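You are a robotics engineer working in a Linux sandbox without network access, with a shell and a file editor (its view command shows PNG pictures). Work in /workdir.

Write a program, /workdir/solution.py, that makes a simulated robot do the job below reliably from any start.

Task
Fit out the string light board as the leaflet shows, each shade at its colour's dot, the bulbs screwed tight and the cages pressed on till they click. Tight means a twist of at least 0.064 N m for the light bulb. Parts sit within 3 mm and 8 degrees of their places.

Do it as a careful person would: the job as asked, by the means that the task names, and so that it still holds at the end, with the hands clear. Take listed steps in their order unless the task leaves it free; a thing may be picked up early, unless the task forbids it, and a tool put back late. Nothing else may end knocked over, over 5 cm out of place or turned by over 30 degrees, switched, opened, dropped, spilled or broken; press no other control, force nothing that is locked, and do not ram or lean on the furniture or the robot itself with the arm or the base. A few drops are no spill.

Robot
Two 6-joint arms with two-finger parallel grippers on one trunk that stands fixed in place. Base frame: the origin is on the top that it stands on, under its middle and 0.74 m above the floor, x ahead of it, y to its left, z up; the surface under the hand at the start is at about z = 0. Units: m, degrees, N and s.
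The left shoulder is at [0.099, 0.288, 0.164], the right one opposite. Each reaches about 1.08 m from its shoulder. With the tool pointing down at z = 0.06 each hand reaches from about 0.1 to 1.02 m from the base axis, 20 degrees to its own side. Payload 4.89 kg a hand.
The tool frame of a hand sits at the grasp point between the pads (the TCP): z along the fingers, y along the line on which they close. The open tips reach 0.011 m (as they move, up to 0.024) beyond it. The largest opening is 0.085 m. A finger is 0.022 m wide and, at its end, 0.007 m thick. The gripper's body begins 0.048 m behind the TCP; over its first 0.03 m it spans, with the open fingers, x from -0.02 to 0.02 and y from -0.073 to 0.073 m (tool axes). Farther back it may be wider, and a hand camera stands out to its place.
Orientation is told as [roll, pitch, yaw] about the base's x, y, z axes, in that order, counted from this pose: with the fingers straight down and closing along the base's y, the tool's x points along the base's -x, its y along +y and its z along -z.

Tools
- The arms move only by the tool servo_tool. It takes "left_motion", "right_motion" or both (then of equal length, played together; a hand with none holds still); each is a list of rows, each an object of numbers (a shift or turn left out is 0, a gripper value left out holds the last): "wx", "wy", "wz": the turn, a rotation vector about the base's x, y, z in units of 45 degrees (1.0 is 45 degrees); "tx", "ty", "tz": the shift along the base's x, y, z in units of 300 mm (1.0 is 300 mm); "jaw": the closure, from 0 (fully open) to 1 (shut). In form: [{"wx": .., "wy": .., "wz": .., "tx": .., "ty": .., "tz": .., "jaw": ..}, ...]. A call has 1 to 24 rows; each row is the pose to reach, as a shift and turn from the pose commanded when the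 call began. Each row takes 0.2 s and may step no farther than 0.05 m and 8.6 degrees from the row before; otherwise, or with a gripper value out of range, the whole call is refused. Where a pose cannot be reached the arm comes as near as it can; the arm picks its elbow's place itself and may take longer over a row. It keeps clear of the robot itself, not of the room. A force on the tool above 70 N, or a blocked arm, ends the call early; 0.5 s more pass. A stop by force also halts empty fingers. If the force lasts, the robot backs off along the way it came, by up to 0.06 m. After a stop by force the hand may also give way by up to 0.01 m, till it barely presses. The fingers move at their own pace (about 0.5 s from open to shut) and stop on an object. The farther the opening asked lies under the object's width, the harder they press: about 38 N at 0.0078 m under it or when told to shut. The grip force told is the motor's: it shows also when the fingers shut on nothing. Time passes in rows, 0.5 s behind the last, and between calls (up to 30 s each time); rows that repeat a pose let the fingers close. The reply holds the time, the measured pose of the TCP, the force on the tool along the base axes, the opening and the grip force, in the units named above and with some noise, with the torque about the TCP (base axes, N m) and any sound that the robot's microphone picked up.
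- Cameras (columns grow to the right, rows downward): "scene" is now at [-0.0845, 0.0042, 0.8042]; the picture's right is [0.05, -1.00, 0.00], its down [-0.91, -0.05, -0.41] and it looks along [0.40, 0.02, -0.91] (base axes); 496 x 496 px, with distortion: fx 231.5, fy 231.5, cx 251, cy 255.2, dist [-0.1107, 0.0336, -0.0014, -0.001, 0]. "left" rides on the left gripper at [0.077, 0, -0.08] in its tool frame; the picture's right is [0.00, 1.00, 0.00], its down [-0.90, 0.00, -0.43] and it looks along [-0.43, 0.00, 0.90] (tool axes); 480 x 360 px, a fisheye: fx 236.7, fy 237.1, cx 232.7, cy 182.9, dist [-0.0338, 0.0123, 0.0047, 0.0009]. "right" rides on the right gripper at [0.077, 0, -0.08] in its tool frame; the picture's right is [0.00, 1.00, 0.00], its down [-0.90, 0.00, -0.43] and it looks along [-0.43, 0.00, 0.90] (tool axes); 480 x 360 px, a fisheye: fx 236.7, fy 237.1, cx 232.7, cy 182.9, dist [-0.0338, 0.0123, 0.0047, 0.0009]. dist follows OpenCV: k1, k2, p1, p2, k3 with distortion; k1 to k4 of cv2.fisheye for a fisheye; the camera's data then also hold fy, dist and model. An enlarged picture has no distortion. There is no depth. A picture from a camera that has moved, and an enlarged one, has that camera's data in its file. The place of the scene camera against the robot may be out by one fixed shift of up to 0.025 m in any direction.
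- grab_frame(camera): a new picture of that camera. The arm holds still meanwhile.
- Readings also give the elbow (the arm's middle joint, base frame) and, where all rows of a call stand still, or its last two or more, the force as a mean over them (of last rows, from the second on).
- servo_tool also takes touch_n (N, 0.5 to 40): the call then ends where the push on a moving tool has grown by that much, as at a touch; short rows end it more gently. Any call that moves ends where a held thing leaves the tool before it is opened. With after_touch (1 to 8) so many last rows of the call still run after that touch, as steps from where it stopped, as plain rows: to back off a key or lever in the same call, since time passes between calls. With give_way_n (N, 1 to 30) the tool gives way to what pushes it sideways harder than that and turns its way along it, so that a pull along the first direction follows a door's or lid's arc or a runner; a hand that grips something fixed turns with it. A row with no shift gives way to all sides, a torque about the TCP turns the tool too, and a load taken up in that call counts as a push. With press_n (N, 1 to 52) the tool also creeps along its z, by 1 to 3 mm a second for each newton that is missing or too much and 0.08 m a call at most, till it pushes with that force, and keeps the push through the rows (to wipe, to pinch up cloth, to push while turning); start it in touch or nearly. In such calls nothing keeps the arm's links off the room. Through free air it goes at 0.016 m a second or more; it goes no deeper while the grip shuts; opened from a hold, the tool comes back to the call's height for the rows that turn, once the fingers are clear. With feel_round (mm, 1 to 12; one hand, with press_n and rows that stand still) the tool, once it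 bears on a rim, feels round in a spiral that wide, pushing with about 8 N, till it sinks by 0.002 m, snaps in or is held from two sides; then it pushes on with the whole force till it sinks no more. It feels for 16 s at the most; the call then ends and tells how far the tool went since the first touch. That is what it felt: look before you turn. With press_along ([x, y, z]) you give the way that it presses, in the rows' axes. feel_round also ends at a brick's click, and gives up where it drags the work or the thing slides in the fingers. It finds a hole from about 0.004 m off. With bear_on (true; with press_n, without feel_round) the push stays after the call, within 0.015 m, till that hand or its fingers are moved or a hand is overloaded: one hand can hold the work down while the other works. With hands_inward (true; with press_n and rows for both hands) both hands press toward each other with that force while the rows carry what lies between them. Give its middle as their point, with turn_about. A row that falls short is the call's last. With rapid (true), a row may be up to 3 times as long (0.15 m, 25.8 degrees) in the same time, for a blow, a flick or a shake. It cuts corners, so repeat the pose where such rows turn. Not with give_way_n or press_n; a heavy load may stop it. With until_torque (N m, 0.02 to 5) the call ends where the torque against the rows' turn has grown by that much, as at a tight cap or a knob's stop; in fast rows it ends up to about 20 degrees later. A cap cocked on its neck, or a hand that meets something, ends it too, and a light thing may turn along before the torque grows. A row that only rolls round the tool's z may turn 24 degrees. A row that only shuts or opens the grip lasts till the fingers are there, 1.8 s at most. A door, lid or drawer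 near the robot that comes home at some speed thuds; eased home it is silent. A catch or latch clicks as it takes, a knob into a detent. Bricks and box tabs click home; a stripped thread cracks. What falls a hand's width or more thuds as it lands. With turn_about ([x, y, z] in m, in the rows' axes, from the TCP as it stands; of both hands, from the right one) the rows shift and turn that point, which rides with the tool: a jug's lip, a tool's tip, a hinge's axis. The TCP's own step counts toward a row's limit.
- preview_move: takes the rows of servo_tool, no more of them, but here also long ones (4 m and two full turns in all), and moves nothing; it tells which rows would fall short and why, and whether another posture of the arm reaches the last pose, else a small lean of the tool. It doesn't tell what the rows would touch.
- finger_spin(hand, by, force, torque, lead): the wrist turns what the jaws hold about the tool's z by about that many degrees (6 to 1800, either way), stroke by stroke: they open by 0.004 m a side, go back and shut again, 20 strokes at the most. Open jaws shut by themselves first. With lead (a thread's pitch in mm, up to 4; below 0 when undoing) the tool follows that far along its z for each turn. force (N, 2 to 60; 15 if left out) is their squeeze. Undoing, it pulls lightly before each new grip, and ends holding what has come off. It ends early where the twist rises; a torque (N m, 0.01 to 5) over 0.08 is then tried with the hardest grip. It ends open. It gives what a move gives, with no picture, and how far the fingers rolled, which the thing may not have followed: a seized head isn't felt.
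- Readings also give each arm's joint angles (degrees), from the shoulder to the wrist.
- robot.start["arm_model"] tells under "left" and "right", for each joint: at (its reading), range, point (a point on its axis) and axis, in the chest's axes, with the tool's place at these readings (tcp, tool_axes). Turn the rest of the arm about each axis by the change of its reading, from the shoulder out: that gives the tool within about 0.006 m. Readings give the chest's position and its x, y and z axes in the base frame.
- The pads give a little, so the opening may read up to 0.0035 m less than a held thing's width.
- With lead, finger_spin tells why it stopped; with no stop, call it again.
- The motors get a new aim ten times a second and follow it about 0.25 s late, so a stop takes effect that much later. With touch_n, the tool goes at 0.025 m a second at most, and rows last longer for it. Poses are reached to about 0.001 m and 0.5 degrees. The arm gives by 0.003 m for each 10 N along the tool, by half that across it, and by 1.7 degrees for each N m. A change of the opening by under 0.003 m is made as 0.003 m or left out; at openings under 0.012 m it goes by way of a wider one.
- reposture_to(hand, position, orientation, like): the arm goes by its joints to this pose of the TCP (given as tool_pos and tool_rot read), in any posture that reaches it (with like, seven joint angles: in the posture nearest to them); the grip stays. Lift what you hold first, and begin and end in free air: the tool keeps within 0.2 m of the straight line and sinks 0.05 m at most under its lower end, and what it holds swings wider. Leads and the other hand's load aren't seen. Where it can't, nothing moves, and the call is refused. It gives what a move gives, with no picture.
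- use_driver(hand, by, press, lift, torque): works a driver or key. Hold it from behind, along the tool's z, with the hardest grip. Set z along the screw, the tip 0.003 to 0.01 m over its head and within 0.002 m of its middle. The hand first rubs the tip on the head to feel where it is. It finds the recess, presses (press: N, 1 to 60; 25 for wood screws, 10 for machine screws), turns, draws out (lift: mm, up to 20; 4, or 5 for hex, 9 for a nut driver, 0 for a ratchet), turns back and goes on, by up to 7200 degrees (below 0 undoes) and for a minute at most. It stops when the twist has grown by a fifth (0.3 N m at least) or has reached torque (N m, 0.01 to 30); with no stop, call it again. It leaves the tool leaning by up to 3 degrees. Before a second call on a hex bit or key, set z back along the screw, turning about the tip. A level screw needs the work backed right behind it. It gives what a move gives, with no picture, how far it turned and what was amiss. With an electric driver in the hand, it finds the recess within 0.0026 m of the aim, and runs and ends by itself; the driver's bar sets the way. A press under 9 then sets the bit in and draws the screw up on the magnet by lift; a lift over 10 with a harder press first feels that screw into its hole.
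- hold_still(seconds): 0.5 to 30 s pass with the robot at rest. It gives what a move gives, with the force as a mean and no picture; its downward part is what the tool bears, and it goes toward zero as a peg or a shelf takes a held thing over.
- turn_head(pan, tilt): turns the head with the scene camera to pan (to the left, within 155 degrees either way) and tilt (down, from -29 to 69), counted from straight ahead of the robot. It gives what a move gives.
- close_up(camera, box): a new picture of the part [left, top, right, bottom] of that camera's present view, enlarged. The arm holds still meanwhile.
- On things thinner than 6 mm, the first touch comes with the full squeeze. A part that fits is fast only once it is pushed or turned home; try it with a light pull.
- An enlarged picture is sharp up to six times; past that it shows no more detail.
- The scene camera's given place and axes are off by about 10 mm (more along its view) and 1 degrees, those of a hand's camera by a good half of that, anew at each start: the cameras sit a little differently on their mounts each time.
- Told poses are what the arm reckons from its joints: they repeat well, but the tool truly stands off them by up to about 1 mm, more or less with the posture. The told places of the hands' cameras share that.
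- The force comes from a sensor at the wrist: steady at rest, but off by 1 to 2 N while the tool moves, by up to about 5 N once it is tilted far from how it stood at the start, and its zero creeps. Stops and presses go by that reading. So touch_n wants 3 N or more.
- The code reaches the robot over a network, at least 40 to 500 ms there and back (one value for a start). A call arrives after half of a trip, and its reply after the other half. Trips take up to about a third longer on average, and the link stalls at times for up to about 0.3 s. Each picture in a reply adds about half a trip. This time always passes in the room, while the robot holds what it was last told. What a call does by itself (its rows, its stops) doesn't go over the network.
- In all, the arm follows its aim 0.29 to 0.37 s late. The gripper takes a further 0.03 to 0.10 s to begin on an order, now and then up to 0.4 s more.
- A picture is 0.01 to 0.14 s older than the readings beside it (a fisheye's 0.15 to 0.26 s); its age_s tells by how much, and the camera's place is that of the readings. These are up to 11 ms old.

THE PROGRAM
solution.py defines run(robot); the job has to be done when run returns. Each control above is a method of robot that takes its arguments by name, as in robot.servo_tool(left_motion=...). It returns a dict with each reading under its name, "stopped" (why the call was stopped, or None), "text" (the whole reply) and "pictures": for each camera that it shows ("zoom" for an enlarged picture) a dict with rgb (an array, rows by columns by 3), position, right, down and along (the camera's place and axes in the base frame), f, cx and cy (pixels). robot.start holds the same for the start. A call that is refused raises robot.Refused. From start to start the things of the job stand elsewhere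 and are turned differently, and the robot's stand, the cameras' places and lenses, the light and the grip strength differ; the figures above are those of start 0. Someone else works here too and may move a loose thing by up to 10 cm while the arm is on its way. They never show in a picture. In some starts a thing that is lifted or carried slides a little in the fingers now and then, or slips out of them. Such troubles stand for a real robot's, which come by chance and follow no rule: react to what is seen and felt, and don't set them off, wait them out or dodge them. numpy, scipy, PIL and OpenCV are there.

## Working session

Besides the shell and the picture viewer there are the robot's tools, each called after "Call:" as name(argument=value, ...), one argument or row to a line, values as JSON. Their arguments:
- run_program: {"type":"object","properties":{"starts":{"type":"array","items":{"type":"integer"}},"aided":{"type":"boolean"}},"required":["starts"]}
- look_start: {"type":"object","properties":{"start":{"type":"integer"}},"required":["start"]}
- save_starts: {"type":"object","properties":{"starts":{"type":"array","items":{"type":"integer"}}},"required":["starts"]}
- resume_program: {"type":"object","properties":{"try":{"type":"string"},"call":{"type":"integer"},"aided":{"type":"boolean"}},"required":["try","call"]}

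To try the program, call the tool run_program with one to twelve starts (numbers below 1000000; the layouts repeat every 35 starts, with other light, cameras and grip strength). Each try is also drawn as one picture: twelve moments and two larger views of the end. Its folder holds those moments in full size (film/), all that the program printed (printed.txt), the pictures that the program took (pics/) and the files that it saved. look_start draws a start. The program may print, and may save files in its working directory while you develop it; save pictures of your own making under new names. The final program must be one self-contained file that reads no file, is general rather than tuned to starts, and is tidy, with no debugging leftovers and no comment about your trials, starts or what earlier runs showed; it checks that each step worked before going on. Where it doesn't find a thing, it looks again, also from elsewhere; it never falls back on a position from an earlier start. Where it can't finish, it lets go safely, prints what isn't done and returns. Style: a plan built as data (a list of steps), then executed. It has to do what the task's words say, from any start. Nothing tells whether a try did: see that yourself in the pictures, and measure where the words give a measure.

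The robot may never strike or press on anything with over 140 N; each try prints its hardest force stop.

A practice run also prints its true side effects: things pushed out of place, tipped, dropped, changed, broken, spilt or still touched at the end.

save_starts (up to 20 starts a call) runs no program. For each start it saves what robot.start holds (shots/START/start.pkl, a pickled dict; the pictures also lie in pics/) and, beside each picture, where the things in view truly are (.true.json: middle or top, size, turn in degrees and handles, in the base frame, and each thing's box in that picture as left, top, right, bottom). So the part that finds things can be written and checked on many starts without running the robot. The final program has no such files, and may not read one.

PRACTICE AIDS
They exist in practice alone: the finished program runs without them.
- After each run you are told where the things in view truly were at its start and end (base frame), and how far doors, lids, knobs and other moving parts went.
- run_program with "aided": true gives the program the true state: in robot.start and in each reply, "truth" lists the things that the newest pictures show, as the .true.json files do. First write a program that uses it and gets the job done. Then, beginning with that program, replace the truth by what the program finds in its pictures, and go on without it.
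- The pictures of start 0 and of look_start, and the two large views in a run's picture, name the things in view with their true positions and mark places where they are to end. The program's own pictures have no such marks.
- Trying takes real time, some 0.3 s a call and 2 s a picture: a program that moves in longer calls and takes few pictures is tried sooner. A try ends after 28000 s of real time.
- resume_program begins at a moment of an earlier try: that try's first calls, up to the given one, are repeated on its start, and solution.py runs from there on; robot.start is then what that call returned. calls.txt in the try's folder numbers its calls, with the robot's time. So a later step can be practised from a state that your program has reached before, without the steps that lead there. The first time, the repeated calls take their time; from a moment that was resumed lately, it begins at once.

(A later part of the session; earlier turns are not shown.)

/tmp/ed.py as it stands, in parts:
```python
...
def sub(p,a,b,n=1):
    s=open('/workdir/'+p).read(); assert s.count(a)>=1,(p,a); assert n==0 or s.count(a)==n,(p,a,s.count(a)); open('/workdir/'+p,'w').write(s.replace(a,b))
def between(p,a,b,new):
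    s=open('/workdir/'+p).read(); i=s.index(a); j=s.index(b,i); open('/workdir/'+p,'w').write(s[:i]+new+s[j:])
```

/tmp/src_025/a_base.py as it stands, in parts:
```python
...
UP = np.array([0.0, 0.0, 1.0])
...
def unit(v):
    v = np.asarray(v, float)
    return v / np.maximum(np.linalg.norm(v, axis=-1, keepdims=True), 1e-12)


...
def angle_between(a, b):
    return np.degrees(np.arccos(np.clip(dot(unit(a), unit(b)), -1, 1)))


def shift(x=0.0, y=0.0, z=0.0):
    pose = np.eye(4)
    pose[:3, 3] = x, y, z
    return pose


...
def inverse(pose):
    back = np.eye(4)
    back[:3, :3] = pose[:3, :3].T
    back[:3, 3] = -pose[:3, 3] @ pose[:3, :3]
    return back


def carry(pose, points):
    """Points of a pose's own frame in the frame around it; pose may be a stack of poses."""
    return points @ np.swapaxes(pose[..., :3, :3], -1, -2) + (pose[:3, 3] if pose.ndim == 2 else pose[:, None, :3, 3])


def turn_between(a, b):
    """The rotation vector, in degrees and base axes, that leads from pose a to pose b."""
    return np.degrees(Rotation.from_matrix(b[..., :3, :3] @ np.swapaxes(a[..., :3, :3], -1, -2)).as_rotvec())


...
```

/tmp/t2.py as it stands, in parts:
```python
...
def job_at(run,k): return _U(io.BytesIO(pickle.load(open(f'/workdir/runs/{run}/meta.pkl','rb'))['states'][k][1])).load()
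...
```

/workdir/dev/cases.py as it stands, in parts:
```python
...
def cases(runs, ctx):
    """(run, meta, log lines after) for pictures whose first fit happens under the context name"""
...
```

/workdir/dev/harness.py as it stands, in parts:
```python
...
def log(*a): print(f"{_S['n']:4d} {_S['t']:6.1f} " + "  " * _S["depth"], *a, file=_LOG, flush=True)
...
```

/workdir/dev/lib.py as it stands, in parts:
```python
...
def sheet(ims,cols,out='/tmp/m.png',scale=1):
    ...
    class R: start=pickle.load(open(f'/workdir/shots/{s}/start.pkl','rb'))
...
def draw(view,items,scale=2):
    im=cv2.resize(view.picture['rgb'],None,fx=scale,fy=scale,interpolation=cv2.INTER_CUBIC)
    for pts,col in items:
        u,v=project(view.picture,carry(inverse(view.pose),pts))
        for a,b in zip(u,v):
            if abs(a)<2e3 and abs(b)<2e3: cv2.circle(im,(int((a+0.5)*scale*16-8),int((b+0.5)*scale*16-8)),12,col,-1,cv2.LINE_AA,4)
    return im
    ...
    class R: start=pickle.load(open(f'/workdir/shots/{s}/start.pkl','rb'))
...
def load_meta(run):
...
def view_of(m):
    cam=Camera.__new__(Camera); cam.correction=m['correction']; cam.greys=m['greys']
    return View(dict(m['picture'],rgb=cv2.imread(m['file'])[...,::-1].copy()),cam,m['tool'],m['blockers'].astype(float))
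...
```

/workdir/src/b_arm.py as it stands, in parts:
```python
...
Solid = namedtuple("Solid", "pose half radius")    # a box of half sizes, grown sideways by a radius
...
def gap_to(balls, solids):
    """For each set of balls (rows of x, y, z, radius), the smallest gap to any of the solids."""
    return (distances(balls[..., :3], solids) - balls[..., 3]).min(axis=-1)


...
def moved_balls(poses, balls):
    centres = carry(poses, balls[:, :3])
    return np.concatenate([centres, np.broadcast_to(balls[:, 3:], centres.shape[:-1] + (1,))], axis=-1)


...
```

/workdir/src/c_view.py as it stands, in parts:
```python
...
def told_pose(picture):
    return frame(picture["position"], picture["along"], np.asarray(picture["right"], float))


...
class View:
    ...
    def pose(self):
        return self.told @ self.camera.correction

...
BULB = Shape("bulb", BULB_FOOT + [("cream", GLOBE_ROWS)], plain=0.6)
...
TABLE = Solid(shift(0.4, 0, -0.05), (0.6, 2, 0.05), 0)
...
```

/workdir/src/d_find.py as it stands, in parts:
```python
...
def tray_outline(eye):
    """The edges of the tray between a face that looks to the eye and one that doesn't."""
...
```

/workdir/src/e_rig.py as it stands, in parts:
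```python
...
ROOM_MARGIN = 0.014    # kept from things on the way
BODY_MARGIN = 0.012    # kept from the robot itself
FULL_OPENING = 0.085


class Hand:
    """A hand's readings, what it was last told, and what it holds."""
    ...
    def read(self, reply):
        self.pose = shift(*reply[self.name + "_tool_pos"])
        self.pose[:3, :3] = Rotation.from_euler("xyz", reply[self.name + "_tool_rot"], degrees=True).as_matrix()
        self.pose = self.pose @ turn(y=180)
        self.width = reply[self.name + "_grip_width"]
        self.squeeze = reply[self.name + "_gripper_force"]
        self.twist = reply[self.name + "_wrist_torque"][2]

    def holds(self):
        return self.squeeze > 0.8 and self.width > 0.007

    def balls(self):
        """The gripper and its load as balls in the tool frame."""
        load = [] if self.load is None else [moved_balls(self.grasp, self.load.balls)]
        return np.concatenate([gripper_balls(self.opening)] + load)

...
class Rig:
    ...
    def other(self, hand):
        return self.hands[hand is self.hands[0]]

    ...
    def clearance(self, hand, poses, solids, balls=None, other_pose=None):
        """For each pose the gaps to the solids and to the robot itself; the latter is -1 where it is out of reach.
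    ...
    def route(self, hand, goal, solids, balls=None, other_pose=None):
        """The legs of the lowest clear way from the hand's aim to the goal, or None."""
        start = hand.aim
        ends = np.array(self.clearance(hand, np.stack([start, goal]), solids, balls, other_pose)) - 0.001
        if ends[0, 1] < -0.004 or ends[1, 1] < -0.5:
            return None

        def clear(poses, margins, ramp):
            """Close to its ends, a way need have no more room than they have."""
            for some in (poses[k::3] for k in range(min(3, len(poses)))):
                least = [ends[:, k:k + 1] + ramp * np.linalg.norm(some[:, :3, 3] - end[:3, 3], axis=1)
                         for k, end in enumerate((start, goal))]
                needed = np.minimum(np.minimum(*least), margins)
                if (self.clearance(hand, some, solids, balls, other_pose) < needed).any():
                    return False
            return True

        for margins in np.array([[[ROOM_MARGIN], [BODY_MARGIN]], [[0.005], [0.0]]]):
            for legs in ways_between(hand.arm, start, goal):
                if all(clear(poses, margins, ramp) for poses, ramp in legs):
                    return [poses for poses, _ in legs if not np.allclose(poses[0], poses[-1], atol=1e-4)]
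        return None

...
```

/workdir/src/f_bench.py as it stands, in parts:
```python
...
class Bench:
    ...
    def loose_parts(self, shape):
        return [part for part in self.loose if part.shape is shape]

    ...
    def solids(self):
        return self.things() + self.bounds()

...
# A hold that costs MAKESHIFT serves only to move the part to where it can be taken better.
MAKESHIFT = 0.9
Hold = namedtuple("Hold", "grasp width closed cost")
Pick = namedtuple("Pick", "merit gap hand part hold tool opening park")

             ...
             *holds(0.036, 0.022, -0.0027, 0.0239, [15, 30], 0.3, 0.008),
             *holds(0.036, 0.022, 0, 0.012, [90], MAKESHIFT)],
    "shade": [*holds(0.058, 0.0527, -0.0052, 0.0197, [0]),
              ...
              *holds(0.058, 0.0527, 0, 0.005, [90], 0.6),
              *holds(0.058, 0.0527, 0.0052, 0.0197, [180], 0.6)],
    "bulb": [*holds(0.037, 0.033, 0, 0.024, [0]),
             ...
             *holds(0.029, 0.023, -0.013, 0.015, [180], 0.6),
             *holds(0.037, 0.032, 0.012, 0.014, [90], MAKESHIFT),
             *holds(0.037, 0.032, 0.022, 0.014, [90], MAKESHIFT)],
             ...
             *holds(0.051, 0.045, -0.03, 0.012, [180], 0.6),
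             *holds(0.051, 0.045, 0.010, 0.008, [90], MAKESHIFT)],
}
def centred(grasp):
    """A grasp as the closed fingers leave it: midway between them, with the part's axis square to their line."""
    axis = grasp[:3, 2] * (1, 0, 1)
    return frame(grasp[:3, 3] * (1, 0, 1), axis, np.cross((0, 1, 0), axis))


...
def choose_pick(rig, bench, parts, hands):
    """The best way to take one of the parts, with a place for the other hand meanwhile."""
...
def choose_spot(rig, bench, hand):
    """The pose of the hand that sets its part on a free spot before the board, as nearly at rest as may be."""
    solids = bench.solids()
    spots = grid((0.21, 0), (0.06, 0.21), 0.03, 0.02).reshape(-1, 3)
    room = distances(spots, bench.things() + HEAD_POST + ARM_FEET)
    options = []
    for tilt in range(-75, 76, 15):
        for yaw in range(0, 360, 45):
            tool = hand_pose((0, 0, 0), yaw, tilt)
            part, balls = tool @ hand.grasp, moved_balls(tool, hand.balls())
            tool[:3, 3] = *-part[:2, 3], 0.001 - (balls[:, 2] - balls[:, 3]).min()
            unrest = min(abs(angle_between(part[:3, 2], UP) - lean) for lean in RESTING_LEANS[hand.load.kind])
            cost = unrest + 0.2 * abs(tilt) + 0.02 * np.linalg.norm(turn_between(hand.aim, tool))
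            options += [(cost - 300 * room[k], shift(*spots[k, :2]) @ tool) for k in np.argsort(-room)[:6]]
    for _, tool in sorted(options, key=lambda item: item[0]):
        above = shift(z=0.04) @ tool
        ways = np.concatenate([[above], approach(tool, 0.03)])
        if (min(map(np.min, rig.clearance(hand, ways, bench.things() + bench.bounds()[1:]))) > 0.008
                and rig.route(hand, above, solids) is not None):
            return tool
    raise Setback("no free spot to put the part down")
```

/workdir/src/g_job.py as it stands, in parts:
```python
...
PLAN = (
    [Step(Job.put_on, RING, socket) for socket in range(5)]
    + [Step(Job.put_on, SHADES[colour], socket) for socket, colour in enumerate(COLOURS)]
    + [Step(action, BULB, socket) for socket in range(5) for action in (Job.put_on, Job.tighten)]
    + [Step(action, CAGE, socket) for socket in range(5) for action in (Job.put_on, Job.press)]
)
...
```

```bash
cd /workdir && cat > /tmp/t.py <<'E'
exec(open('/workdir/dev/lib.py').read())
M=load_meta('032_start70'); R=[m for m in M if m['hand']=='right']
cor=R[-1]['correction']
def ray(m,u,v):
    p=m['picture']; K=np.array([[p['f'],0,p['cx']],[0,p['fy'],p['cy']],[0,0,1.]])
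    xy=cv2.fisheye.undistortPoints(np.array([[[u,v]]],float),K,np.array(p['dist'],float))[0,0]
    P=told_pose(p)@cor; return P[:3,3],P[:3,:3]@unit([*xy,1])
def onz(r,z=0): return r[0]+r[1]*(z-r[0][2])/r[1][2]
a,b=R[0],R[1]
print(onz(ray(a,265/1.3,240/1.3)),onz(ray(b,146/1.3,135/1.3)))
print(onz(ray(a,268/1.3,374/1.3)),onz(ray(b,150/1.3,260/1.3)))
f=onz(ray(b,146/1.3,135/1.3)); r=ray(b,16/1.3,290/1.3); print(r[0]+r[1]*(f[1]-r[0][1])/r[1][1])
print(onz(ray(a,38/1.3,242/1.3)))
# range of our own parts over layouts
import re
ys=[]
for d in sorted(glob.glob('runs/0[23]*_start*')):
    try: L=open(d+'/log.txt').read()
    except: continue
    P=[(k,float(x),float(y)) for k,x,y in re.findall(r'loose (\w+) \((-?\d+),(-?\d+),',L.split('=== step')[0])]
    if len(P)>=19: ys.append((int(d.split('start')[1])%35,min(P,key=lambda p:p[2]),max(P,key=lambda p:p[2])))
seen=set()
for y in sorted(ys):
    if y[0] not in seen: seen.add(y[0]); print(y)
E
python3 /tmp/t.py
```

```text
[ 0.2889 -0.648   0.    ] [ 0.2903 -0.6508  0.    ]
[ 0.4821 -0.6495 -0.    ] [ 0.4811 -0.6515  0.    ]
[ 0.4404 -0.6508  0.2635]
[ 0.29   -1.0831  0.    ]
(0, ('cage', 316.0, -354.0), ('pink', 291.0, 471.0))
(1, ('red', 143.0, -536.0), ('pink', 289.0, 293.0))
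(2, ('cage', 385.0, -429.0), ('cage', 345.0, 300.0))
(3, ('cage', 395.0, -526.0), ('pink', 236.0, 301.0))
(4, ('cage', 380.0, -455.0), ('pink', 384.0, 400.0))
(5, ('red', 294.0, -454.0), ('pink', 321.0, 363.0))
(6, ('cage', 346.0, -305.0), ('cage', 358.0, 470.0))
(7, ('cage', 385.0, -496.0), ('pink', 198.0, 361.0))
(8, ('cage', 463.0, -435.0), ('cage', 401.0, 363.0))
(9, ('cage', 436.0, -413.0), ('cage', 449.0, 386.0))
(10, ('red', 213.0, -387.0), ('cage', 368.0, 449.0))
(11, ('cage', 391.0, -504.0), ('pink', 285.0, 351.0))
(12, ('cage', 440.0, -405.0), ('pink', 222.0, 321.0))
(13, ('cage', 332.0, -453.0), ('pink', 192.0, 372.0))
(14, ('red', 313.0, -564.0), ('cage', 425.0, 298.0))
(15, ('cage', 351.0, -279.0), ('cage', 397.0, 490.0))
(16, ('cage', 377.0, -359.0), ('cage', 424.0, 470.0))
(17, ('cage', 426.0, -440.0), ('pink', 171.0, 330.0))
(18, ('cage', 360.0, -356.0), ('pink', 316.0, 489.0))
(19, ('cage', 353.0, -417.0), ('cage', 307.0, 338.0))
```

```bash
cd /workdir && sed -n 991,1108p runs/032_start76/log.txt | grep -vE "close_on|sight_part|recover" | cut -c1-175 | head -64; ls runs/032_start76/ov | awk -F_ '$1>=574 && $1<=625' | tr '\n' ' '
```

```text
 573 1051.5  === step 18
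 573 1051.5  put_on bulb 4
 573 1051.5    fetch 
 573 1051.5      pick right part(429,76,30) tilt30 gap-2.6 open47 cost0.3 cpu0.2
 574 1054.3      . R 9r (481.3,76.6,84.0) (-0,30,0) w46.8 g0.1 F(-0.1,-0.2,0.9) Tz0.010   
 575 1054.3        fit bulb sup0.97 at(429.5,77.1,29.8) tilt46.0 moved(0.5,1.1,-0.0) err(0.5,0.1,0.8) tilt45 yaw100.0
 575 1054.3      pick right part(430,77,30) tilt29 gap-2.4 open47 cost0.3 cpu0.1
 576 1055.6      . R 1r (481.3,76.6,84.0) (-0,30,0) w46.8 g0.1 F(-0.3,-0.3,1.0) Tz0.000   
 577 1056.5        . R 1r (480.3,75.0,83.9) (-0,29,-2) w46.8 g0.0 F(0.1,0.0,0.4) Tz0.020   
 578 1059.1        . R 2r (460.9,76.2,49.5) (0,29,-2) w46.8 g0.1 F(0.4,-0.8,1.8) Tz-0.030 {'touch_n': 6} stopped in row 2 (right hand): the force on the tool changed by as muc
 578 1059.1        SETBACK the fingers met something on the way in
 579 1061.0    . R 6r (485.2,74.9,93.0) (0,29,-2) w46.8 g0.1 F(0.0,-0.5,0.0) Tz-0.030   
 579 1061.0  put_on bulb 4
 579 1061.0    fetch 
 579 1061.0      pick right part(430,77,30) tilt29 gap-2.4 open47 cost0.3 cpu0.2
 580 1062.5      . R 3r (480.8,75.8,84.5) (0,29,-2) w46.8 g0.0 F(0.0,-0.3,0.5) Tz-0.020   
 581 1062.5        fit bulb sup0.97 at(429.4,77.0,29.9) tilt46.2 moved(-0.2,-0.1,0.1) err(0.4,0.0,0.9) tilt45 yaw100.0
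 581 1062.5      pick right part(429,77,30) tilt29 gap-2.2 open47 cost0.3 cpu0.1
 582 1063.7      . R 1r (480.9,75.8,84.5) (0,29,-2) w46.8 g0.0 F(-0.1,-0.2,0.4) Tz-0.020   
 583 1064.6        . R 1r (480.8,75.8,84.5) (0,29,-1) w46.8 g0.1 F(-0.4,-0.1,0.3) Tz0.000   
 584 1067.2        . R 2r (461.2,76.9,49.2) (0,29,-1) w46.8 g0.0 F(-0.6,-0.6,2.0) Tz0.010 {'touch_n': 6} stopped in row 2 (right hand): the force on the tool changed by as muc
 584 1067.2        SETBACK the fingers met something on the way in
 585 1069.1    . R 6r (485.7,76.0,93.3) (0,29,-1) w46.8 g0.1 F(-0.2,-0.7,0.3) Tz-0.060   
 585 1069.1    stand_clear 
 586 1074.7      . R 24r (119.3,-850.5,379.9) (-0,-0,-60) w46.8 g0.0 F(-0.3,0.4,-0.5) Tz-0.010   
 586 1074.7  put_on bulb 4
 586 1074.7    fetch 
 586 1074.7      pick left part(429,77,30) tilt29 gap-2.2 open47 cost0.3 cpu0.2
 587 1080.3      . L 23r (480.0,75.4,84.5) (-0,29,-2) w47.3 g0.1 F(0.4,-0.2,1.2) Tz0.000   
 588 1080.3        fit bulb sup0.97 at(429.9,77.3,30.1) tilt45.3 moved(0.5,0.3,0.2) err(1.9,0.3,1.1) tilt45 yaw100.0
 588 1080.3      pick left part(430,77,30) tilt30 gap-2.6 open47 cost0.3 cpu0.1
 589 1081.5      . L 1r (480.1,75.4,84.5) (-0,29,-2) w47.3 g0.1 F(0.4,-0.3,1.1) Tz-0.010   
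 590 1082.4        . L 1r (481.9,75.6,83.3) (0,30,-1) w47.3 g0.0 F(0.0,-0.5,0.9) Tz-0.030   
 591 1085.1        . L 2r (461.5,76.6,48.9) (0,30,-1) w47.3 g0.0 F(0.7,-0.3,2.3) Tz-0.030 {'touch_n': 6} stopped in row 2 (left hand): the force on the tool changed by as much
 591 1085.1        SETBACK the fingers met something on the way in
 592 1087.0    . L 6r (486.6,76.1,91.9) (0,30,-1) w47.3 g0.0 F(0.2,-0.2,0.7) Tz-0.020   
 592 1087.0  put_on bulb 4
 592 1087.0    fetch 
 592 1087.0      pick left part(430,77,30) tilt30 gap-2.6 open47 cost0.3 cpu0.2
 593 1088.4      . L 3r (481.2,75.7,84.0) (-0,30,-2) w47.3 g0.0 F(0.7,-0.4,0.9) Tz-0.010   
 594 1088.4        fit bulb sup0.99 at(430.1,77.3,30.3) tilt45.0 moved(0.2,-0.0,0.2) err(2.1,0.3,1.3) tilt45 yaw100.0
 594 1088.4      pick left part(430,77,30) tilt30 gap-2.7 open47 cost0.3 cpu0.1
 595 1089.6      . L 1r (481.2,75.7,84.0) (-0,30,-2) w47.3 g0.2 F(0.5,-0.2,0.9) Tz0.000   
 596 1090.5        . L 1r (482.5,75.5,83.1) (0,30,-1) w47.3 g0.1 F(0.8,0.0,1.5) Tz0.010   
 597 1093.2        . L 2r (462.2,76.4,48.8) (0,30,-1) w47.3 g0.2 F(0.7,-0.5,2.2) Tz-0.030 {'touch_n': 6} stopped in row 2 (left hand): the force on the tool changed by as much
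 597 1093.2        SETBACK the fingers met something on the way in
 598 1095.1    . L 6r (487.1,75.5,91.9) (0,30,-1) w47.3 g0.1 F(0.2,-0.3,0.6) Tz-0.030   
 598 1095.1    stand_clear 
 599 1100.1      . L 21r (119.8,850.1,379.4) (-0,0,60) w47.3 g0.1 F(0.6,0.1,0.0) Tz-0.010   
 599 1100.1  put_on bulb 4
 599 1100.1    fetch 
 599 1100.1      pick left part(430,77,30) tilt30 gap-2.7 open47 cost0.3 cpu0.2
 600 1105.6      . L 23r (482.1,76.0,84.3) (0,30,-1) w47.3 g0.1 F(0.4,0.2,1.0) Tz0.030   
 601 1105.6        fit bulb sup0.98 at(430.0,77.2,30.3) tilt45.0 moved(-0.1,-0.1,-0.0) err(2.0,0.2,1.3) tilt45 yaw100.0
 601 1105.6      pick left part(430,77,30) tilt30 gap-2.7 open47 cost0.3 cpu0.1
 602 1106.9      . L 1r (482.2,76.0,84.3) (0,30,-1) w47.3 g0.2 F(0.3,0.1,1.1) Tz0.020   
 603 1107.8        . L 1r (482.3,76.0,84.2) (0,30,-2) w47.3 g0.0 F(0.4,0.2,1.0) Tz0.030   
 604 1110.4        . L 2r (462.0,75.8,48.8) (0,30,-2) w47.3 g0.1 F(0.3,0.4,1.9) Tz0.010 {'touch_n': 6} stopped in row 2 (left hand): the force on the tool changed by as much 
 604 1110.4        SETBACK the fingers met something on the way in
 605 1112.3    . L 6r (487.4,75.4,91.6) (0,30,-2) w47.3 g0.1 F(0.1,-0.3,0.4) Tz-0.030   
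 605 1112.3  put_on bulb 4
 605 1112.3    fetch 
 605 1112.3      pick left part(430,77,30) tilt30 gap-2.7 open47 cost0.3 cpu0.2
 606 1113.8      . L 3r (482.1,75.8,84.0) (0,30,-2) w47.3 g0.0 F(0.4,-0.3,1.1) Tz0.000   
0575_bulb.jpg 0581_bulb.jpg 0588_bulb.jpg 0594_bulb.jpg 0601_bulb.jpg 0607_bulb.jpg 0614_bulb.jpg 0620_bulb.jpg 
```

```bash
cd /workdir && cat > /tmp/t.py <<'E'
exec(open('/workdir/dev/lib.py').read())
M={m['n']:m for m in load_meta('032_start76')}
J=job_at('032_start76',18); b=J.bench
print(b.board[:3,3],b.tray[:3,3],turn_between(np.eye(4),b.tray),b.loose_parts(BULB)[0].pose[:3,2:].T)
ims=[]
for n in (575,588):
    v=view_of(M[n]); tp=carry(b.tray,tray_outline(carry(inverse(b.tray),v.origin))[0])
    ims.append(draw(v,[(tp,(0,255,0))],1))
first=[m for m in M.values() if m['n']<30 and m['hand']=='left'][3]
im=cv2.imread(first['file'])[...,::-1]; ims.append(cv2.resize(im[90:270,120:360],None,fx=2.7,fy=2.7,interpolation=cv2.INTER_CUBIC))
sheet(ims,3)
E
python3 /tmp/t.py; grep -h "loose bulb" runs/0*_start6/log.txt runs/0*_start41/log.txt | grep -v "tilt0" | sort | uniq | head; grep -A8 "pick .* part(4[23][0-9],7[0-9]" runs/025_start41/log.txt | cut -c1-150 | head -20
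```

```text
  63   98.2    loose bulb (428,77,30) tilt45
  63   98.2    loose bulb (454,200,19) tilt90
  63   98.5    loose bulb (428,77,30) tilt45
  63   98.5    loose bulb (454,200,19) tilt90
  63  117.0    loose bulb (427,77,30) tilt45
  63  117.0    loose bulb (453,200,19) tilt90
 100  165.7        loose bulb (428,77,30) tilt45
 100  165.7        loose bulb (453,200,19) tilt90
 155  260.1        loose bulb (428,77,30) tilt45
 155  260.1        loose bulb (454,200,19) tilt90
 535 1102.0      pick right part(427,77,30) tilt31 gap-0.1 open47 cost0.3 cpu0.1
 536 1105.4      . R 9r (480.6,63.2,85.7) (8,30,-3) w46.8 g0.1 F(-0.8,0.3,1.5) Tz-0.020   
 536 1105.4      sight_part 
 537 1105.4        fit bulb sup1.00 at(425.6,76.0,27.0) tilt51.3 moved(-1.4,-1.0,-2.8) err(-0.4,0.0,1.0) tilt52 yaw98.0
 537 1105.4      pick right part(426,76,27) tilt24 gap0.4 open47 cost0.3 cpu0.1
 538 1107.8      . R 4r (472.1,75.0,87.8) (-0,23,-2) w46.8 g0.1 F(-0.1,0.0,0.5) Tz-0.040   
 538 1107.8      sight_part 
 539 1107.8        fit bulb sup1.00 at(425.2,76.3,26.9) tilt52.0 moved(-0.4,0.3,-0.1) err(-0.8,0.3,0.9) tilt52 yaw98.0
 539 1107.8      pick right part(425,76,27) tilt23 gap1.0 open47 cost0.3 cpu0.0
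 540 1109.6      . R 1r (472.1,75.0,87.8) (-0,24,-2) w46.8 g0.1 F(-0.2,-0.1,0.5) Tz-0.040   
 540 1109.6      close_on 
 541 1110.7        . R 1r (470.4,75.4,86.3) (0,23,-1) w46.8 g0.1 F(0.2,-0.1,0.8) Tz-0.020   
 542 1114.2        . R 2r (445.1,75.5,27.0) (0,23,-1) w46.8 g0.1 F(-0.4,0.4,1.1) Tz0.010 {'touch_n': 6}  
 543 1116.0        . R 3r (445.0,75.7,27.3) (0,23,-1) w29.2 g23.3 F(-0.6,0.5,1.3) Tz0.010   
 544 1117.5      . R 3r (462.8,75.8,68.4) (0,23,-1) w29.2 g23.0 F(-0.5,-0.3,0.3) Tz-0.050   
 544 1117.5    line_up 
 544 1117.5      hand_over Traceback (most recent call last):
  File "/tmp/t.py", line 3, in <module>
    J=job_at('032_start76',18); b=J.bench
      ^^^^^^
NameError: name 'job_at' is not defined
```

View /tmp/m.png

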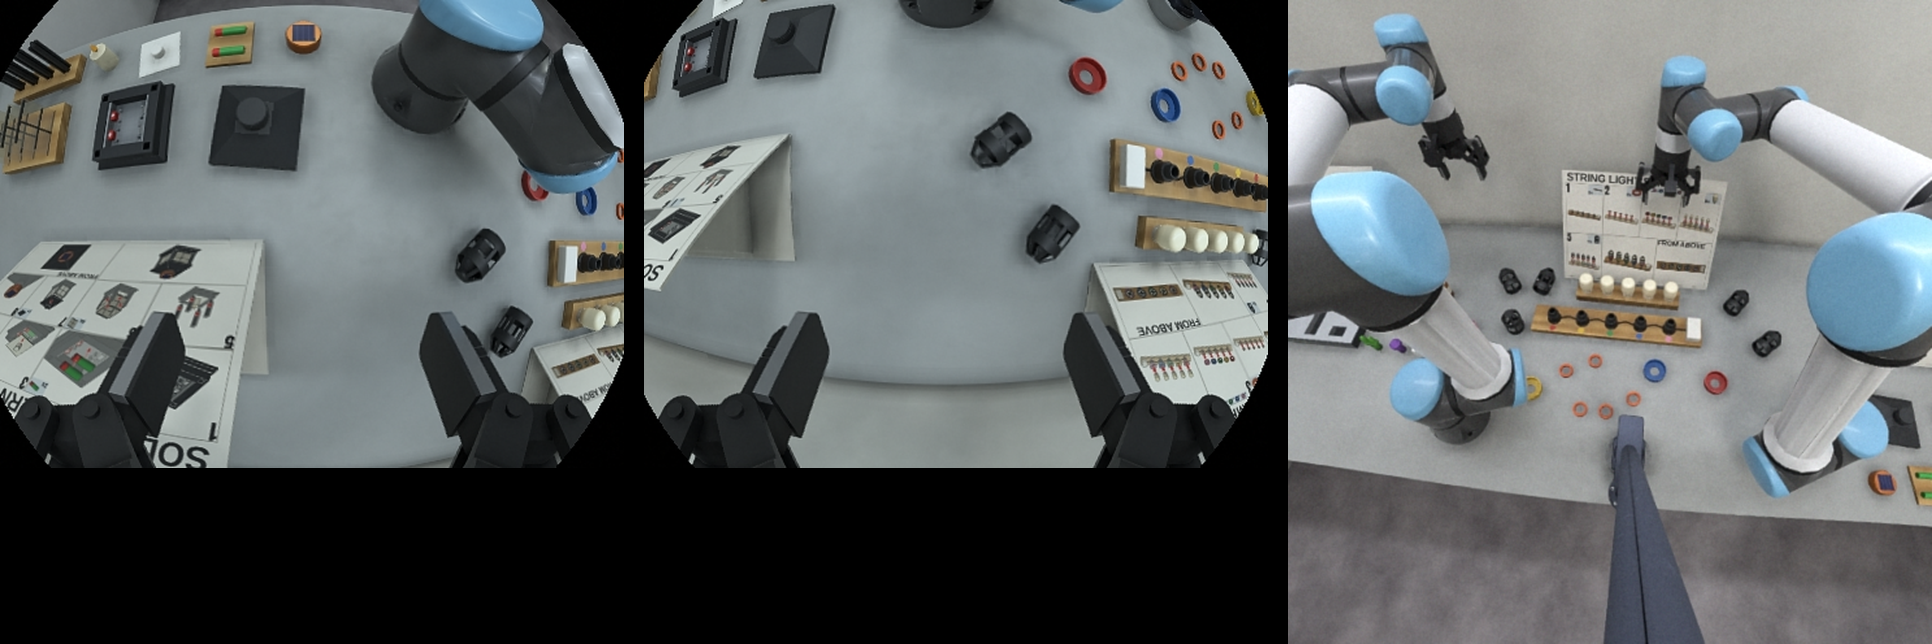

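```bash
cd /workdir && sed -i "1a exec(open('/workdir/dev/cases.py').read())" /tmp/t.py && python3 /tmp/t.py
```

```text
[0.3735 0.0454 0.    ] [ 0.4823  0.019  -0.    ] [ 0.      0.0001 -0.5557] [[-0.7071  0.      0.7071]
 [ 0.429   0.076   0.0298]]
```

View /tmp/m.png

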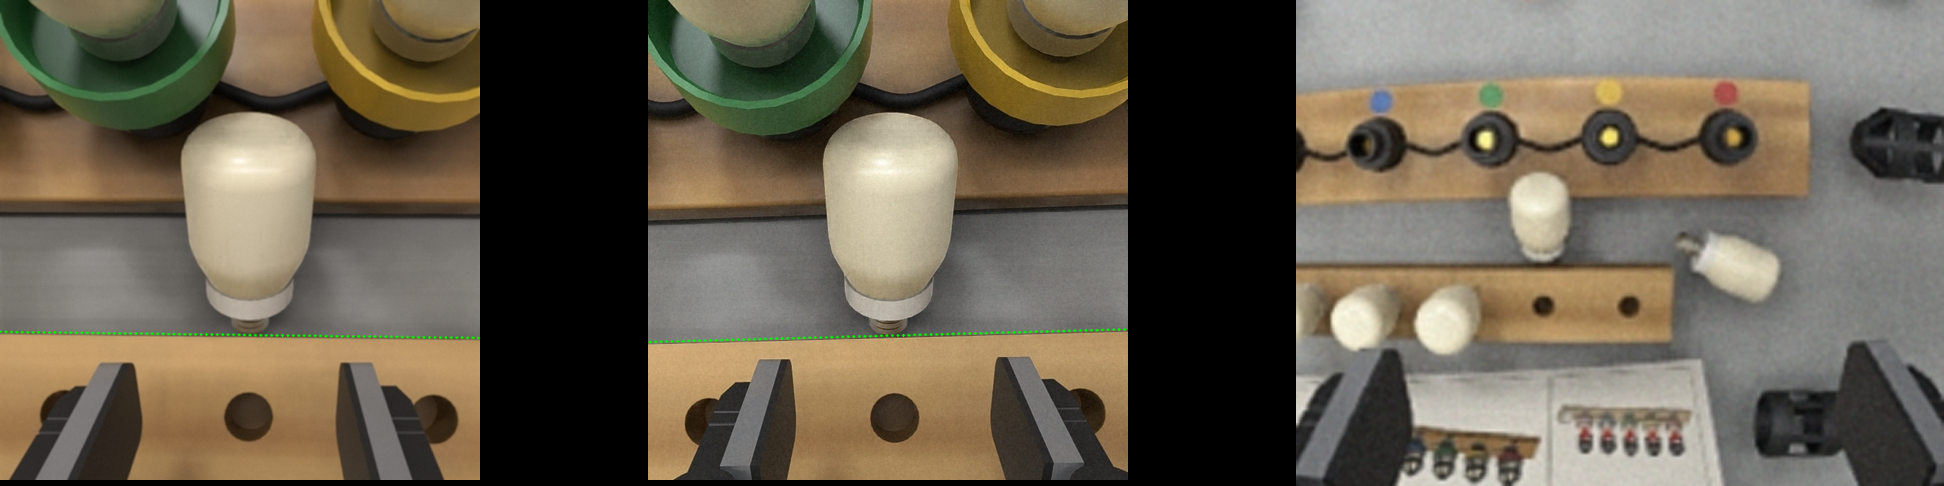

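```bash
cd /workdir && sed -n 1111,1222p runs/032_start76/log.txt | grep -vE "close_on|sight_part|\. [LR] +[0-9]+r.*w85" | cut -c1-165 | head -70; echo; grep -B14 -A12 "no clear way" runs/032_start78/log.txt | cut -c1-165
```

```text
 625 1150.7  === step 20
 625 1150.7  put_on cage 0
 625 1150.7    fetch 
 625 1150.7      pick right part(348,-304,25) tilt0 gap22.7 open69 cost0.3 cpu0.4
 626 1156.3      . R 22r (340.7,-276.7,93.7) (0,0,-75) w68.9 g0.1 F(-0.4,-0.4,-0.7) Tz-0.010   
 627 1156.3        fit cage sup0.76 at(347.1,-305.6,24.5) tilt90.4 moved(-0.9,-1.6,-0.9) err(-24.9,-635.6,-0.5) tilt90 yaw-93.0
 627 1156.3        fit cage sup0.57 at(342.3,-285.9,24.4) tilt90.4 moved(0.3,0.1,-1.0) err(-29.7,-615.9,-0.6) tilt90 yaw-93.0
 627 1156.3      pick right part(347,-305,25) tilt0 gap22.2 open69 cost0.3 cpu0.0
 628 1157.5      . R 1r (340.7,-276.8,93.7) (0,0,-75) w68.9 g0.2 F(-0.3,-0.3,-0.9) Tz-0.010   
 629 1158.4        . R 1r (340.8,-277.9,93.7) (-0,0,-76) w68.9 g0.1 F(0.4,0.4,-0.2) Tz0.010   
 630 1161.6        . R 2r (341.0,-277.9,30.2) (-0,0,-76) w68.9 g0.1 F(-0.2,0.0,-0.5) Tz-0.020 {'touch_n': 6}  
 631 1163.1        . R 3r (341.0,-277.9,30.2) (-0,0,-76) w50.4 g17.0 F(-0.1,0.2,-0.3) Tz-0.020   
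 632 1164.6      . R 4r (340.0,-277.8,75.6) (-0,0,-76) w50.4 g17.9 F(0.2,-0.1,-1.0) Tz0.000   
 632 1164.6    line_up 
 632 1164.6      hand_over 
 633 1168.8        . R 24r (240.1,-143.4,100.5) (0,0,2) w44.0 g0.1 F(0.1,0.2,-0.7) Tz0.000  stopped in row 17 (right hand): the held thing left the tool; the comm 
 633 1168.8        SETBACK stopped in row 17 (right hand): the held thing left the tool; the commanded pose is now the measured one
 633 1168.8  recover 
 634 1170.7    . R 6r (239.7,-143.6,150.6) (0,0,2) w44.0 g0.0 F(0.0,-0.1,-0.4) Tz-0.010   
 634 1170.7  put_on cage 0
 634 1170.7    inspect 
 635 1173.4      . R 10r (374.0,201.4,183.5) (-0,0,-0) w44.0 g0.1 F(-0.1,0.0,-0.1) Tz-0.010   
 636 1173.4      fit board sup0.95 moved(0.1,-0.1) -0.07deg
 636 1173.4    sits cage 0
 636 1173.4      fit cage sup0.07 at(374.1,201.7,97.2) tilt0.0 moved(0.0,0.3,1.7) err(2.1,-128.3,72.2) tilt90 yaw-93.0
 636 1173.4    -> False
 636 1173.4    perched cage 0
 636 1173.4      fit cage sup0.07 at(374.3,201.5,96.5) tilt0.0 moved(0.2,0.2,0.5) err(2.3,-128.5,71.5) tilt90 yaw-93.0
 636 1173.4    -> False
 636 1173.4    fetch 
 636 1173.4      survey 
 661 1206.6      missing [0, 0, 0, 0, 0, 0, 0, 0] clutter 12
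 661 1206.6        loose bulb (432,77,30) tilt45
 661 1206.6        loose cage (359,470,25) tilt90
 661 1206.6        loose cage (576,270,25) tilt90
 661 1206.6        loose cage (453,-262,25) tilt90
 661 1206.6        loose cage (372,330,25) tilt90
 661 1206.6        loose cage (233,-138,38) tilt0
 661 1206.6      pick right part(233,-138,38) tilt0 gap54.0 open69 cost0.0 cpu0.3
 663 1227.7      . R 24r (232.9,-138.5,125.5) (0,0,-60) w69.2 g0.0 F(0.5,0.1,-0.6) Tz-0.020   
 664 1228.6      . R 1r (233.1,-138.5,125.5) (0,0,-60) w69.2 g0.0 F(0.3,0.0,-0.5) Tz-0.020   
 665 1228.6        fit cage sup0.30 at(236.5,-140.4,38.8) tilt0.6 moved(3.5,-2.4,0.8) err(-135.5,-470.4,13.8) tilt90 yaw-93.0
 665 1228.6        fit cage sup0.78 at(235.9,-135.3,35.9) tilt179.6 moved(2.9,2.7,-2.1) err(-136.1,-465.3,10.9) tilt90 yaw-93.0
 665 1228.6        fit cage sup0.69 at(235.7,-135.1,56.0) tilt0.7 moved(0.7,-3.1,-2.0) err(-136.3,-465.1,31.0) tilt90 yaw-93.0
 665 1228.6      pick right part(236,-135,36) tilt0 gap61.2 open69 cost0.6 cpu0.0
 666 1230.3      . R 3r (235.1,-134.2,142.4) (0,-0,-60) w69.2 g0.0 F(0.2,-0.3,-0.9) Tz-0.040   
 667 1230.3        fit cage sup0.75 at(235.9,-135.2,35.6) tilt179.6 moved(0.0,0.1,-0.3) err(-136.1,-465.2,10.6) tilt90 yaw-93.0
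 667 1230.3        fit cage sup0.40 at(239.9,-139.4,42.3) tilt4.7 moved(2.1,-0.1,4.3) err(-132.1,-469.4,17.3) tilt90 yaw-93.0
 667 1230.3      pick right part(236,-135,36) tilt0 gap61.0 open69 cost0.6 cpu0.0
 668 1231.4      . R 1r (235.1,-134.2,142.4) (0,-0,-60) w69.2 g0.0 F(-0.1,0.1,-0.8) Tz-0.040   
 669 1232.3        . R 1r (235.3,-135.2,142.3) (0,-0,-60) w69.2 g0.0 F(0.3,-0.2,-1.1) Tz-0.040   
 670 1235.7        . R 2r (235.8,-134.9,78.0) (0,-0,-60) w69.2 g0.0 F(-0.1,-0.3,-0.1) Tz-0.020 {'touch_n': 6}  
 671 1237.2        . R 3r (235.7,-135.0,78.5) (0,-0,-60) w50.1 g17.4 F(-0.6,-0.6,2.8) Tz-0.030   
 672 1238.7      . R 4r (235.4,-135.5,123.0) (0,-0,-60) w50.1 g17.1 F(0.2,-0.1,-1.1) Tz0.010   
 672 1238.7    line_up 
 672 1238.7      hand_over 
 672 1238.7        SETBACK no way to pass the part to the other hand
 672 1238.7  recover 
 673 1242.1    . R 6r (235.6,-135.3,172.9) (0,-0,-60) w50.1 g18.0 F(-0.1,0.1,-0.6) Tz-0.010   
 673 1242.1    stand_clear 
 673 1242.1      put_down 
 674 1245.8        . R 14r (179.2,-178.7,80.5) (-0,74,-46) w50.1 g18.0 F(-0.1,-1.0,2.1) Tz-0.170   
 675 1248.1        . R 1r (178.8,-179.1,41.3) (0,75,-44) w50.1 g18.0 F(-0.2,-1.1,2.4) Tz-0.170 {'touch_n': 4}  
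 675 1248.1        let_go 
 676 1249.6          . R 3r (178.8,-179.1,41.2) (-1,75,-46) w64.1 g0.1 F(0.0,-0.7,2.4) Tz-0.110   
 677 1250.7          . R 2r (199.4,-200.4,48.7) (-1,75,-46) w64.1 g0.1 F(-0.3,-0.7,2.4) Tz-0.140   
 678 1257.5      . R 24r (120.7,-850.3,380.1) (-0,0,-60) w64.1 g0.1 F(0.1,0.0,-0.4) Tz0.000   
 679 1259.5      . R 2r (119.6,-850.3,379.8) (-0,0,-60) w64.1 g0.1 F(-0.1,-0.1,-0.7) Tz0.000   
 679 1259.5  put_on cage 0
 679 1259.5    inspect 

 200  338.5      . L 3r (371.5,-35.3,75.7) (-0,0,-1) w71.7 g0.1 F(0.3,-0.4,0.0) Tz0.010   
 201  339.6      . L 2r (371.5,-35.3,105.7) (-0,0,-1) w71.7 g0.0 F(0.2,0.0,-0.7) Tz0.000   
 201  339.6    inspect 
 202  340.9      . L 3r (371.6,-36.6,119.9) (0,0,-1) w71.7 g0.1 F(0.1,0.5,-0.3) Tz-0.010   
 203  340.9      fit board sup1.00 moved(-0.1,-0.0) -0.01deg
 203  340.9    sits yellow 1
 203  340.9      fit shade sup0.95 at(371.6,-35.5,62.1) tilt0.0 moved(-0.2,0.3,0.3) err(0.6,-0.5,0.1) tilt0 yaw-99.0
 203  340.9    -> True
 203  340.9  === step 7
 203  340.9  put_on green 2
 203  340.9    fetch 
 203  340.9      pick right part(270,243,8) tilt0 gap25.2 open76 cost0.0 cpu5.1
 204  351.9      . L 24r (295.3,861.0,296.7) (-0,-0,67) w71.7 g0.1 F(0.5,0.1,-0.8) Tz-0.010   
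 205  355.4      . L 14r (-159.9,840.0,380.3) (-0,-0,100) w71.7 g0.0 F(0.2,0.6,-0.5) Tz0.000   
 205  355.4      SETBACK no clear way for the right hand
 205  355.4  recover 
 205  355.4  put_on green 2
 205  355.4    fetch 
 205  355.4      pick right part(270,243,8) tilt0 gap46.7 open76 cost0.0 cpu4.2
 206  366.3      . R 24r (652.8,-518.8,350.7) (-0,0,-48) w75.9 g0.0 F(0.9,-0.6,0.2) Tz0.000   
 207  371.8      . R 24r (270.1,242.7,235.8) (-0,-0,-10) w75.9 g0.1 F(0.6,-0.7,0.0) Tz0.020   
 208  373.6      . R 6r (270.6,242.9,88.0) (0,-0,-10) w75.9 g0.1 F(0.7,-0.4,0.4) Tz0.010   
 208  373.6      sight_part 
 209  373.6        fit shade sup0.99 at(269.9,243.7,8.7) tilt0.3 moved(-0.1,0.7,0.2) err(-0.1,0.7,-0.3) tilt0 yaw165.0
 209  373.6      pick right part(270,244,9) tilt0 gap47.2 open76 cost0.0 cpu0.0
 210  374.8      . R 1r (270.6,242.9,88.1) (0,-0,-10) w75.9 g0.0 F(0.7,-0.8,0.4) Tz0.010   
 210  374.8      close_on 
```

```bash
cd /workdir && cp -r src /tmp/src_032 && cat /tmp/ed.py && python3 - <<'E'
exec(open('/tmp/ed.py').read())
sub('src/e_rig.py','''FULL_OPENING = 0.085
''','''FULL_OPENING = 0.085
# Out to the sides there may be other people's things as tall as the leaflet; the grippers pass above them.
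SIDELINES = [Solid(shift(0, y), (2, 0.5, 0.29), 0) for y in (1, -1)]
''')
between('src/e_rig.py','''        start = hand.aim
        ends = np.array(self.clearance''','''            for legs in ways_between''','''        def gaps(poses):
            aside = gap_to(moved_balls(poses, hand.balls()), SIDELINES)
            return np.array([*self.clearance(hand, poses, solids, balls, other_pose), aside])

        def clear(poses, margins, ramp):
            """Close to its ends, a way need have no more room than they have."""
            for some in (poses[k::3] for k in range(min(3, len(poses)))):
                least = [ends[:, k:k + 1] + ramp * np.linalg.norm(some[:, :3, 3] - end[:3, 3], axis=1)
                         for k, end in enumerate((start, goal))]
                if (gaps(some) < np.minimum(np.minimum(*least), margins)).any():
                    return False
            return True

        start = hand.aim
        ends = gaps(np.stack([start, goal])) - 0.001
        if ends[0, 1] < -0.004 or ends[1, 1] < -0.5:
            return None
        for margins in np.array([[ROOM_MARGIN, BODY_MARGIN, 0], [0.005, 0, 0]])[..., None]:
''')
sub('src/f_bench.py','''MAKESHIFT = 0.9
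''','''MAKESHIFT = 0.9
ANY_TILT = range(30, 151, 15)
''')
sub('src/f_bench.py','''*holds(0.036, 0.022, 0, 0.012, [90], MAKESHIFT)],''','''*holds(0.036, 0.022, 0, 0.012, [60, 90], MAKESHIFT)],''')
sub('src/f_bench.py','''              *holds(0.058, 0.0527, 0.0052, 0.0197, [180], 0.6)],''','''              *holds(0.058, 0.0527, 0.0052, 0.0197, [180], 0.6),
              *holds(0.058, 0.0527, 0, 0.012, [60, 120, 150], MAKESHIFT)],''')
sub('src/f_bench.py','''*holds(0.037, 0.032, 0.012, 0.014, [90], MAKESHIFT),''','''*holds(0.037, 0.032, 0.012, 0.014, ANY_TILT, MAKESHIFT),''')
sub('src/f_bench.py','''*holds(0.051, 0.045, 0.010, 0.008, [90], MAKESHIFT)],''','''*holds(0.051, 0.045, 0.010, 0.008, ANY_TILT, MAKESHIFT)],''')
sub('src/f_bench.py','''                and rig.route(hand, above, solids) is not None):
            return tool''','''                and rig.clearance(hand, ways, [TABLE])[0].min() > 0 and rig.route(hand, above, solids) is not None):
            return tool''')
E
sed -n 108,136p src/e_rig.py
cat > /tmp/t.py <<'E'
exec(open('/workdir/dev/lib.py').read()); exec(open('/workdir/dev/cases.py').read())
import time
def show(run,k):
    J=job_at(run,k); b=J.bench; st=PLAN[k]; t=time.time()
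    try: p=choose_pick(J.rig,b,b.loose_parts(st.shape),J.rig.hands)
    except Setback as e: print(run,k,e); return
    return J,p,time.time()-t
J,p,t=show('032_start76',18); print(p.hand.name,p.merit,p.gap,p.hold.cost,angle_between(p.tool[:3,2],-UP),p.tool[:3,3],p.opening,t)
h=p.hand; h.aim=p.tool@shift(z=-0.045); h.load=BULB; h.grasp=centred(inverse(p.tool)@p.part.pose); h.opening=p.hold.closed; J.bench.loose.remove(p.part); J.rig.other(h).aim=p.park
s=choose_spot(J.rig,J.bench,h); print(s[:3,3],angle_between(s[:3,2],-UP),(s@h.grasp)[:3,2:].T)
E
python3 /tmp/t.py
```

```text
import re
def sub(p,a,b,n=1):
    s=open('/workdir/'+p).read(); assert s.count(a)>=1,(p,a); assert n==0 or s.count(a)==n,(p,a,s.count(a)); open('/workdir/'+p,'w').write(s.replace(a,b))
def between(p,a,b,new):
    s=open('/workdir/'+p).read(); i=s.index(a); j=s.index(b,i); open('/workdir/'+p,'w').write(s[:i]+new+s[j:])
            gap_between(tool, other_tool) + 0.006,
            gap_between(np.concatenate([arm[:, -4:], tool], axis=1), arm[:, :Arm.NEAR_BASE]) - 0.022,
            gap_between(moved_balls(poses, PALM_BALLS[-2:]), arm[:, Arm.NEAR_BASE:-6])])
        return gap_to(moving, solids), np.where(able, body, -1.0)

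    def route(self, hand, goal, solids, balls=None, other_pose=None):
        """The legs of the lowest clear way from the hand's aim to the goal, or None."""
        def gaps(poses):
            aside = gap_to(moved_balls(poses, hand.balls()), SIDELINES)
            return np.array([*self.clearance(hand, poses, solids, balls, other_pose), aside])

        def clear(poses, margins, ramp):
            """Close to its ends, a way need have no more room than they have."""
            for some in (poses[k::3] for k in range(min(3, len(poses)))):
                least = [ends[:, k:k + 1] + ramp * np.linalg.norm(some[:, :3, 3] - end[:3, 3], axis=1)
                         for k, end in enumerate((start, goal))]
                if (gaps(some) < np.minimum(np.minimum(*least), margins)).any():
                    return False
            return True

        start = hand.aim
        ends = gaps(np.stack([start, goal])) - 0.001
        if ends[0, 1] < -0.004 or ends[1, 1] < -0.5:
            return None
        for margins in np.array([[ROOM_MARGIN, BODY_MARGIN, 0], [0.005, 0, 0]])[..., None]:
            for legs in ways_between(hand.arm, start, goal):
                if all(clear(poses, margins, ramp) for poses, ramp in legs):
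                    return [poses for poses, _ in legs if not np.allclose(poses[0], poses[-1], atol=1e-4)]
        return None
right 0.0370668526954408 0.010416232238166031 0.9 15.000000000000018 [0.4241 0.076  0.0518] 0.05499999999999999 0.49828577041625977
[0.131  0.18   0.0317] 29.999999999999993 [[-1.      0.     -0.    ]
 [ 0.15    0.18    0.0196]]
```

```bash
cd /workdir && cat > /tmp/t2.py <<'E'
exec(open('/workdir/dev/lib.py').read()); exec(open('/workdir/dev/cases.py').read())
import time,sys
for s in sys.argv[1:]:
    run=f'032_start{s}'; out=[]; T=0
    for k in [*range(10),*range(10,30,2)]:
        try: J=job_at(run,k)
        except KeyError: continue
        b=J.bench; st=PLAN[k]; t=time.process_time()
        try:
            p=choose_pick(J.rig,b,b.loose_parts(st.shape),J.rig.hands)
            o=J.rig.other(p.hand); ok=J.rig.route(o,p.park,b.solids()) is not None
            if p.hold.cost>0.5 or p.gap<0.003 or not ok: out.append(f'{k}:{st.shape.kind} c{p.hold.cost} g{p.gap*1e3:.0f} {"" if ok else "NOPARK"}')
        except Setback as e: out.append(f'{k}:{e}')
        T=max(T,time.process_time()-t)
    print(s,f'{T:.1f}',out,flush=True)
E
(python3 /tmp/t2.py 70 72 76 77 78 79 > /tmp/o1 2>&1 & python3 /tmp/t2.py 80 81 83 85 86 88 > /tmp/o2 2>&1; wait); cat /tmp/o1 /tmp/o2; grep -B12 -A6 "not in the fingers as" runs/032_start81/log.txt | cut -c1-160
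```

```text
70 3.3 []
72 8.7 []
76 2.1 ['16:bulb c0.9 g11 ', '18:bulb c0.9 g10 ']
77 63.8 []
78 9.0 []
79 17.3 []
80 3.9 []
81 1.7 []
83 75.8 []
85 1.9 []
86 30.0 []
88 38.5 []
 601 1309.3    line_up 
 601 1309.3      hand_over 
 602 1315.6        . R 24r (225.0,-42.8,129.3) (12,-25,64) w51.4 g18.8 F(-2.2,-0.4,0.2) Tz-0.100   
 603 1317.4        . R 4r (222.9,-25.9,130.6) (9,-29,73) w51.4 g18.7 F(-2.2,-0.3,0.6) Tz-0.110   
 604 1317.4        sight_load 
 604 1317.4          fit cage sup0.26 at(230.1,2.1,135.4) tilt74.1 moved(-0.0,2.5,-4.7) err(-83.9,-245.9,110.4) tilt90 yaw90.0
 604 1317.4          put_down 
 605 1321.1            . R 8r (150.4,122.5,70.4) (-0,-0,90) w51.4 g18.3 F(-1.0,-0.2,0.0) Tz-0.040   
 606 1323.8            . R 1r (150.1,121.6,37.1) (-0,-0,90) w49.6 g13.8 F(-0.7,0.0,-0.8) Tz-0.020 {'touch_n': 4} stopped in row 1 (right hand): the force on the
 606 1323.8            let_go 
 607 1325.6              . R 3r (150.3,121.6,37.2) (-0,-0,90) w63.6 g0.0 F(-0.6,-0.4,-0.4) Tz-0.010   
 608 1327.2              . R 2r (150.2,121.6,68.0) (-0,-0,90) w63.6 g0.1 F(-1.0,-0.7,-0.3) Tz-0.030   
 608 1327.2          SETBACK the part is not in the fingers as it was taken
 608 1327.2  recover 
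 609 1329.4    . R 6r (150.2,121.6,117.2) (-0,-0,90) w63.6 g0.0 F(-0.6,-0.4,0.3) Tz-0.050   
 609 1329.4  put_on cage 0
 609 1329.4    inspect 
 610 1333.3      . R 14r (348.5,124.8,184.3) (0,0,2) w63.6 g0.2 F(-1.0,-0.8,0.1) Tz-0.010   
 611 1333.3      fit board sup0.92 moved(2.4,9.2) 0.20deg
```

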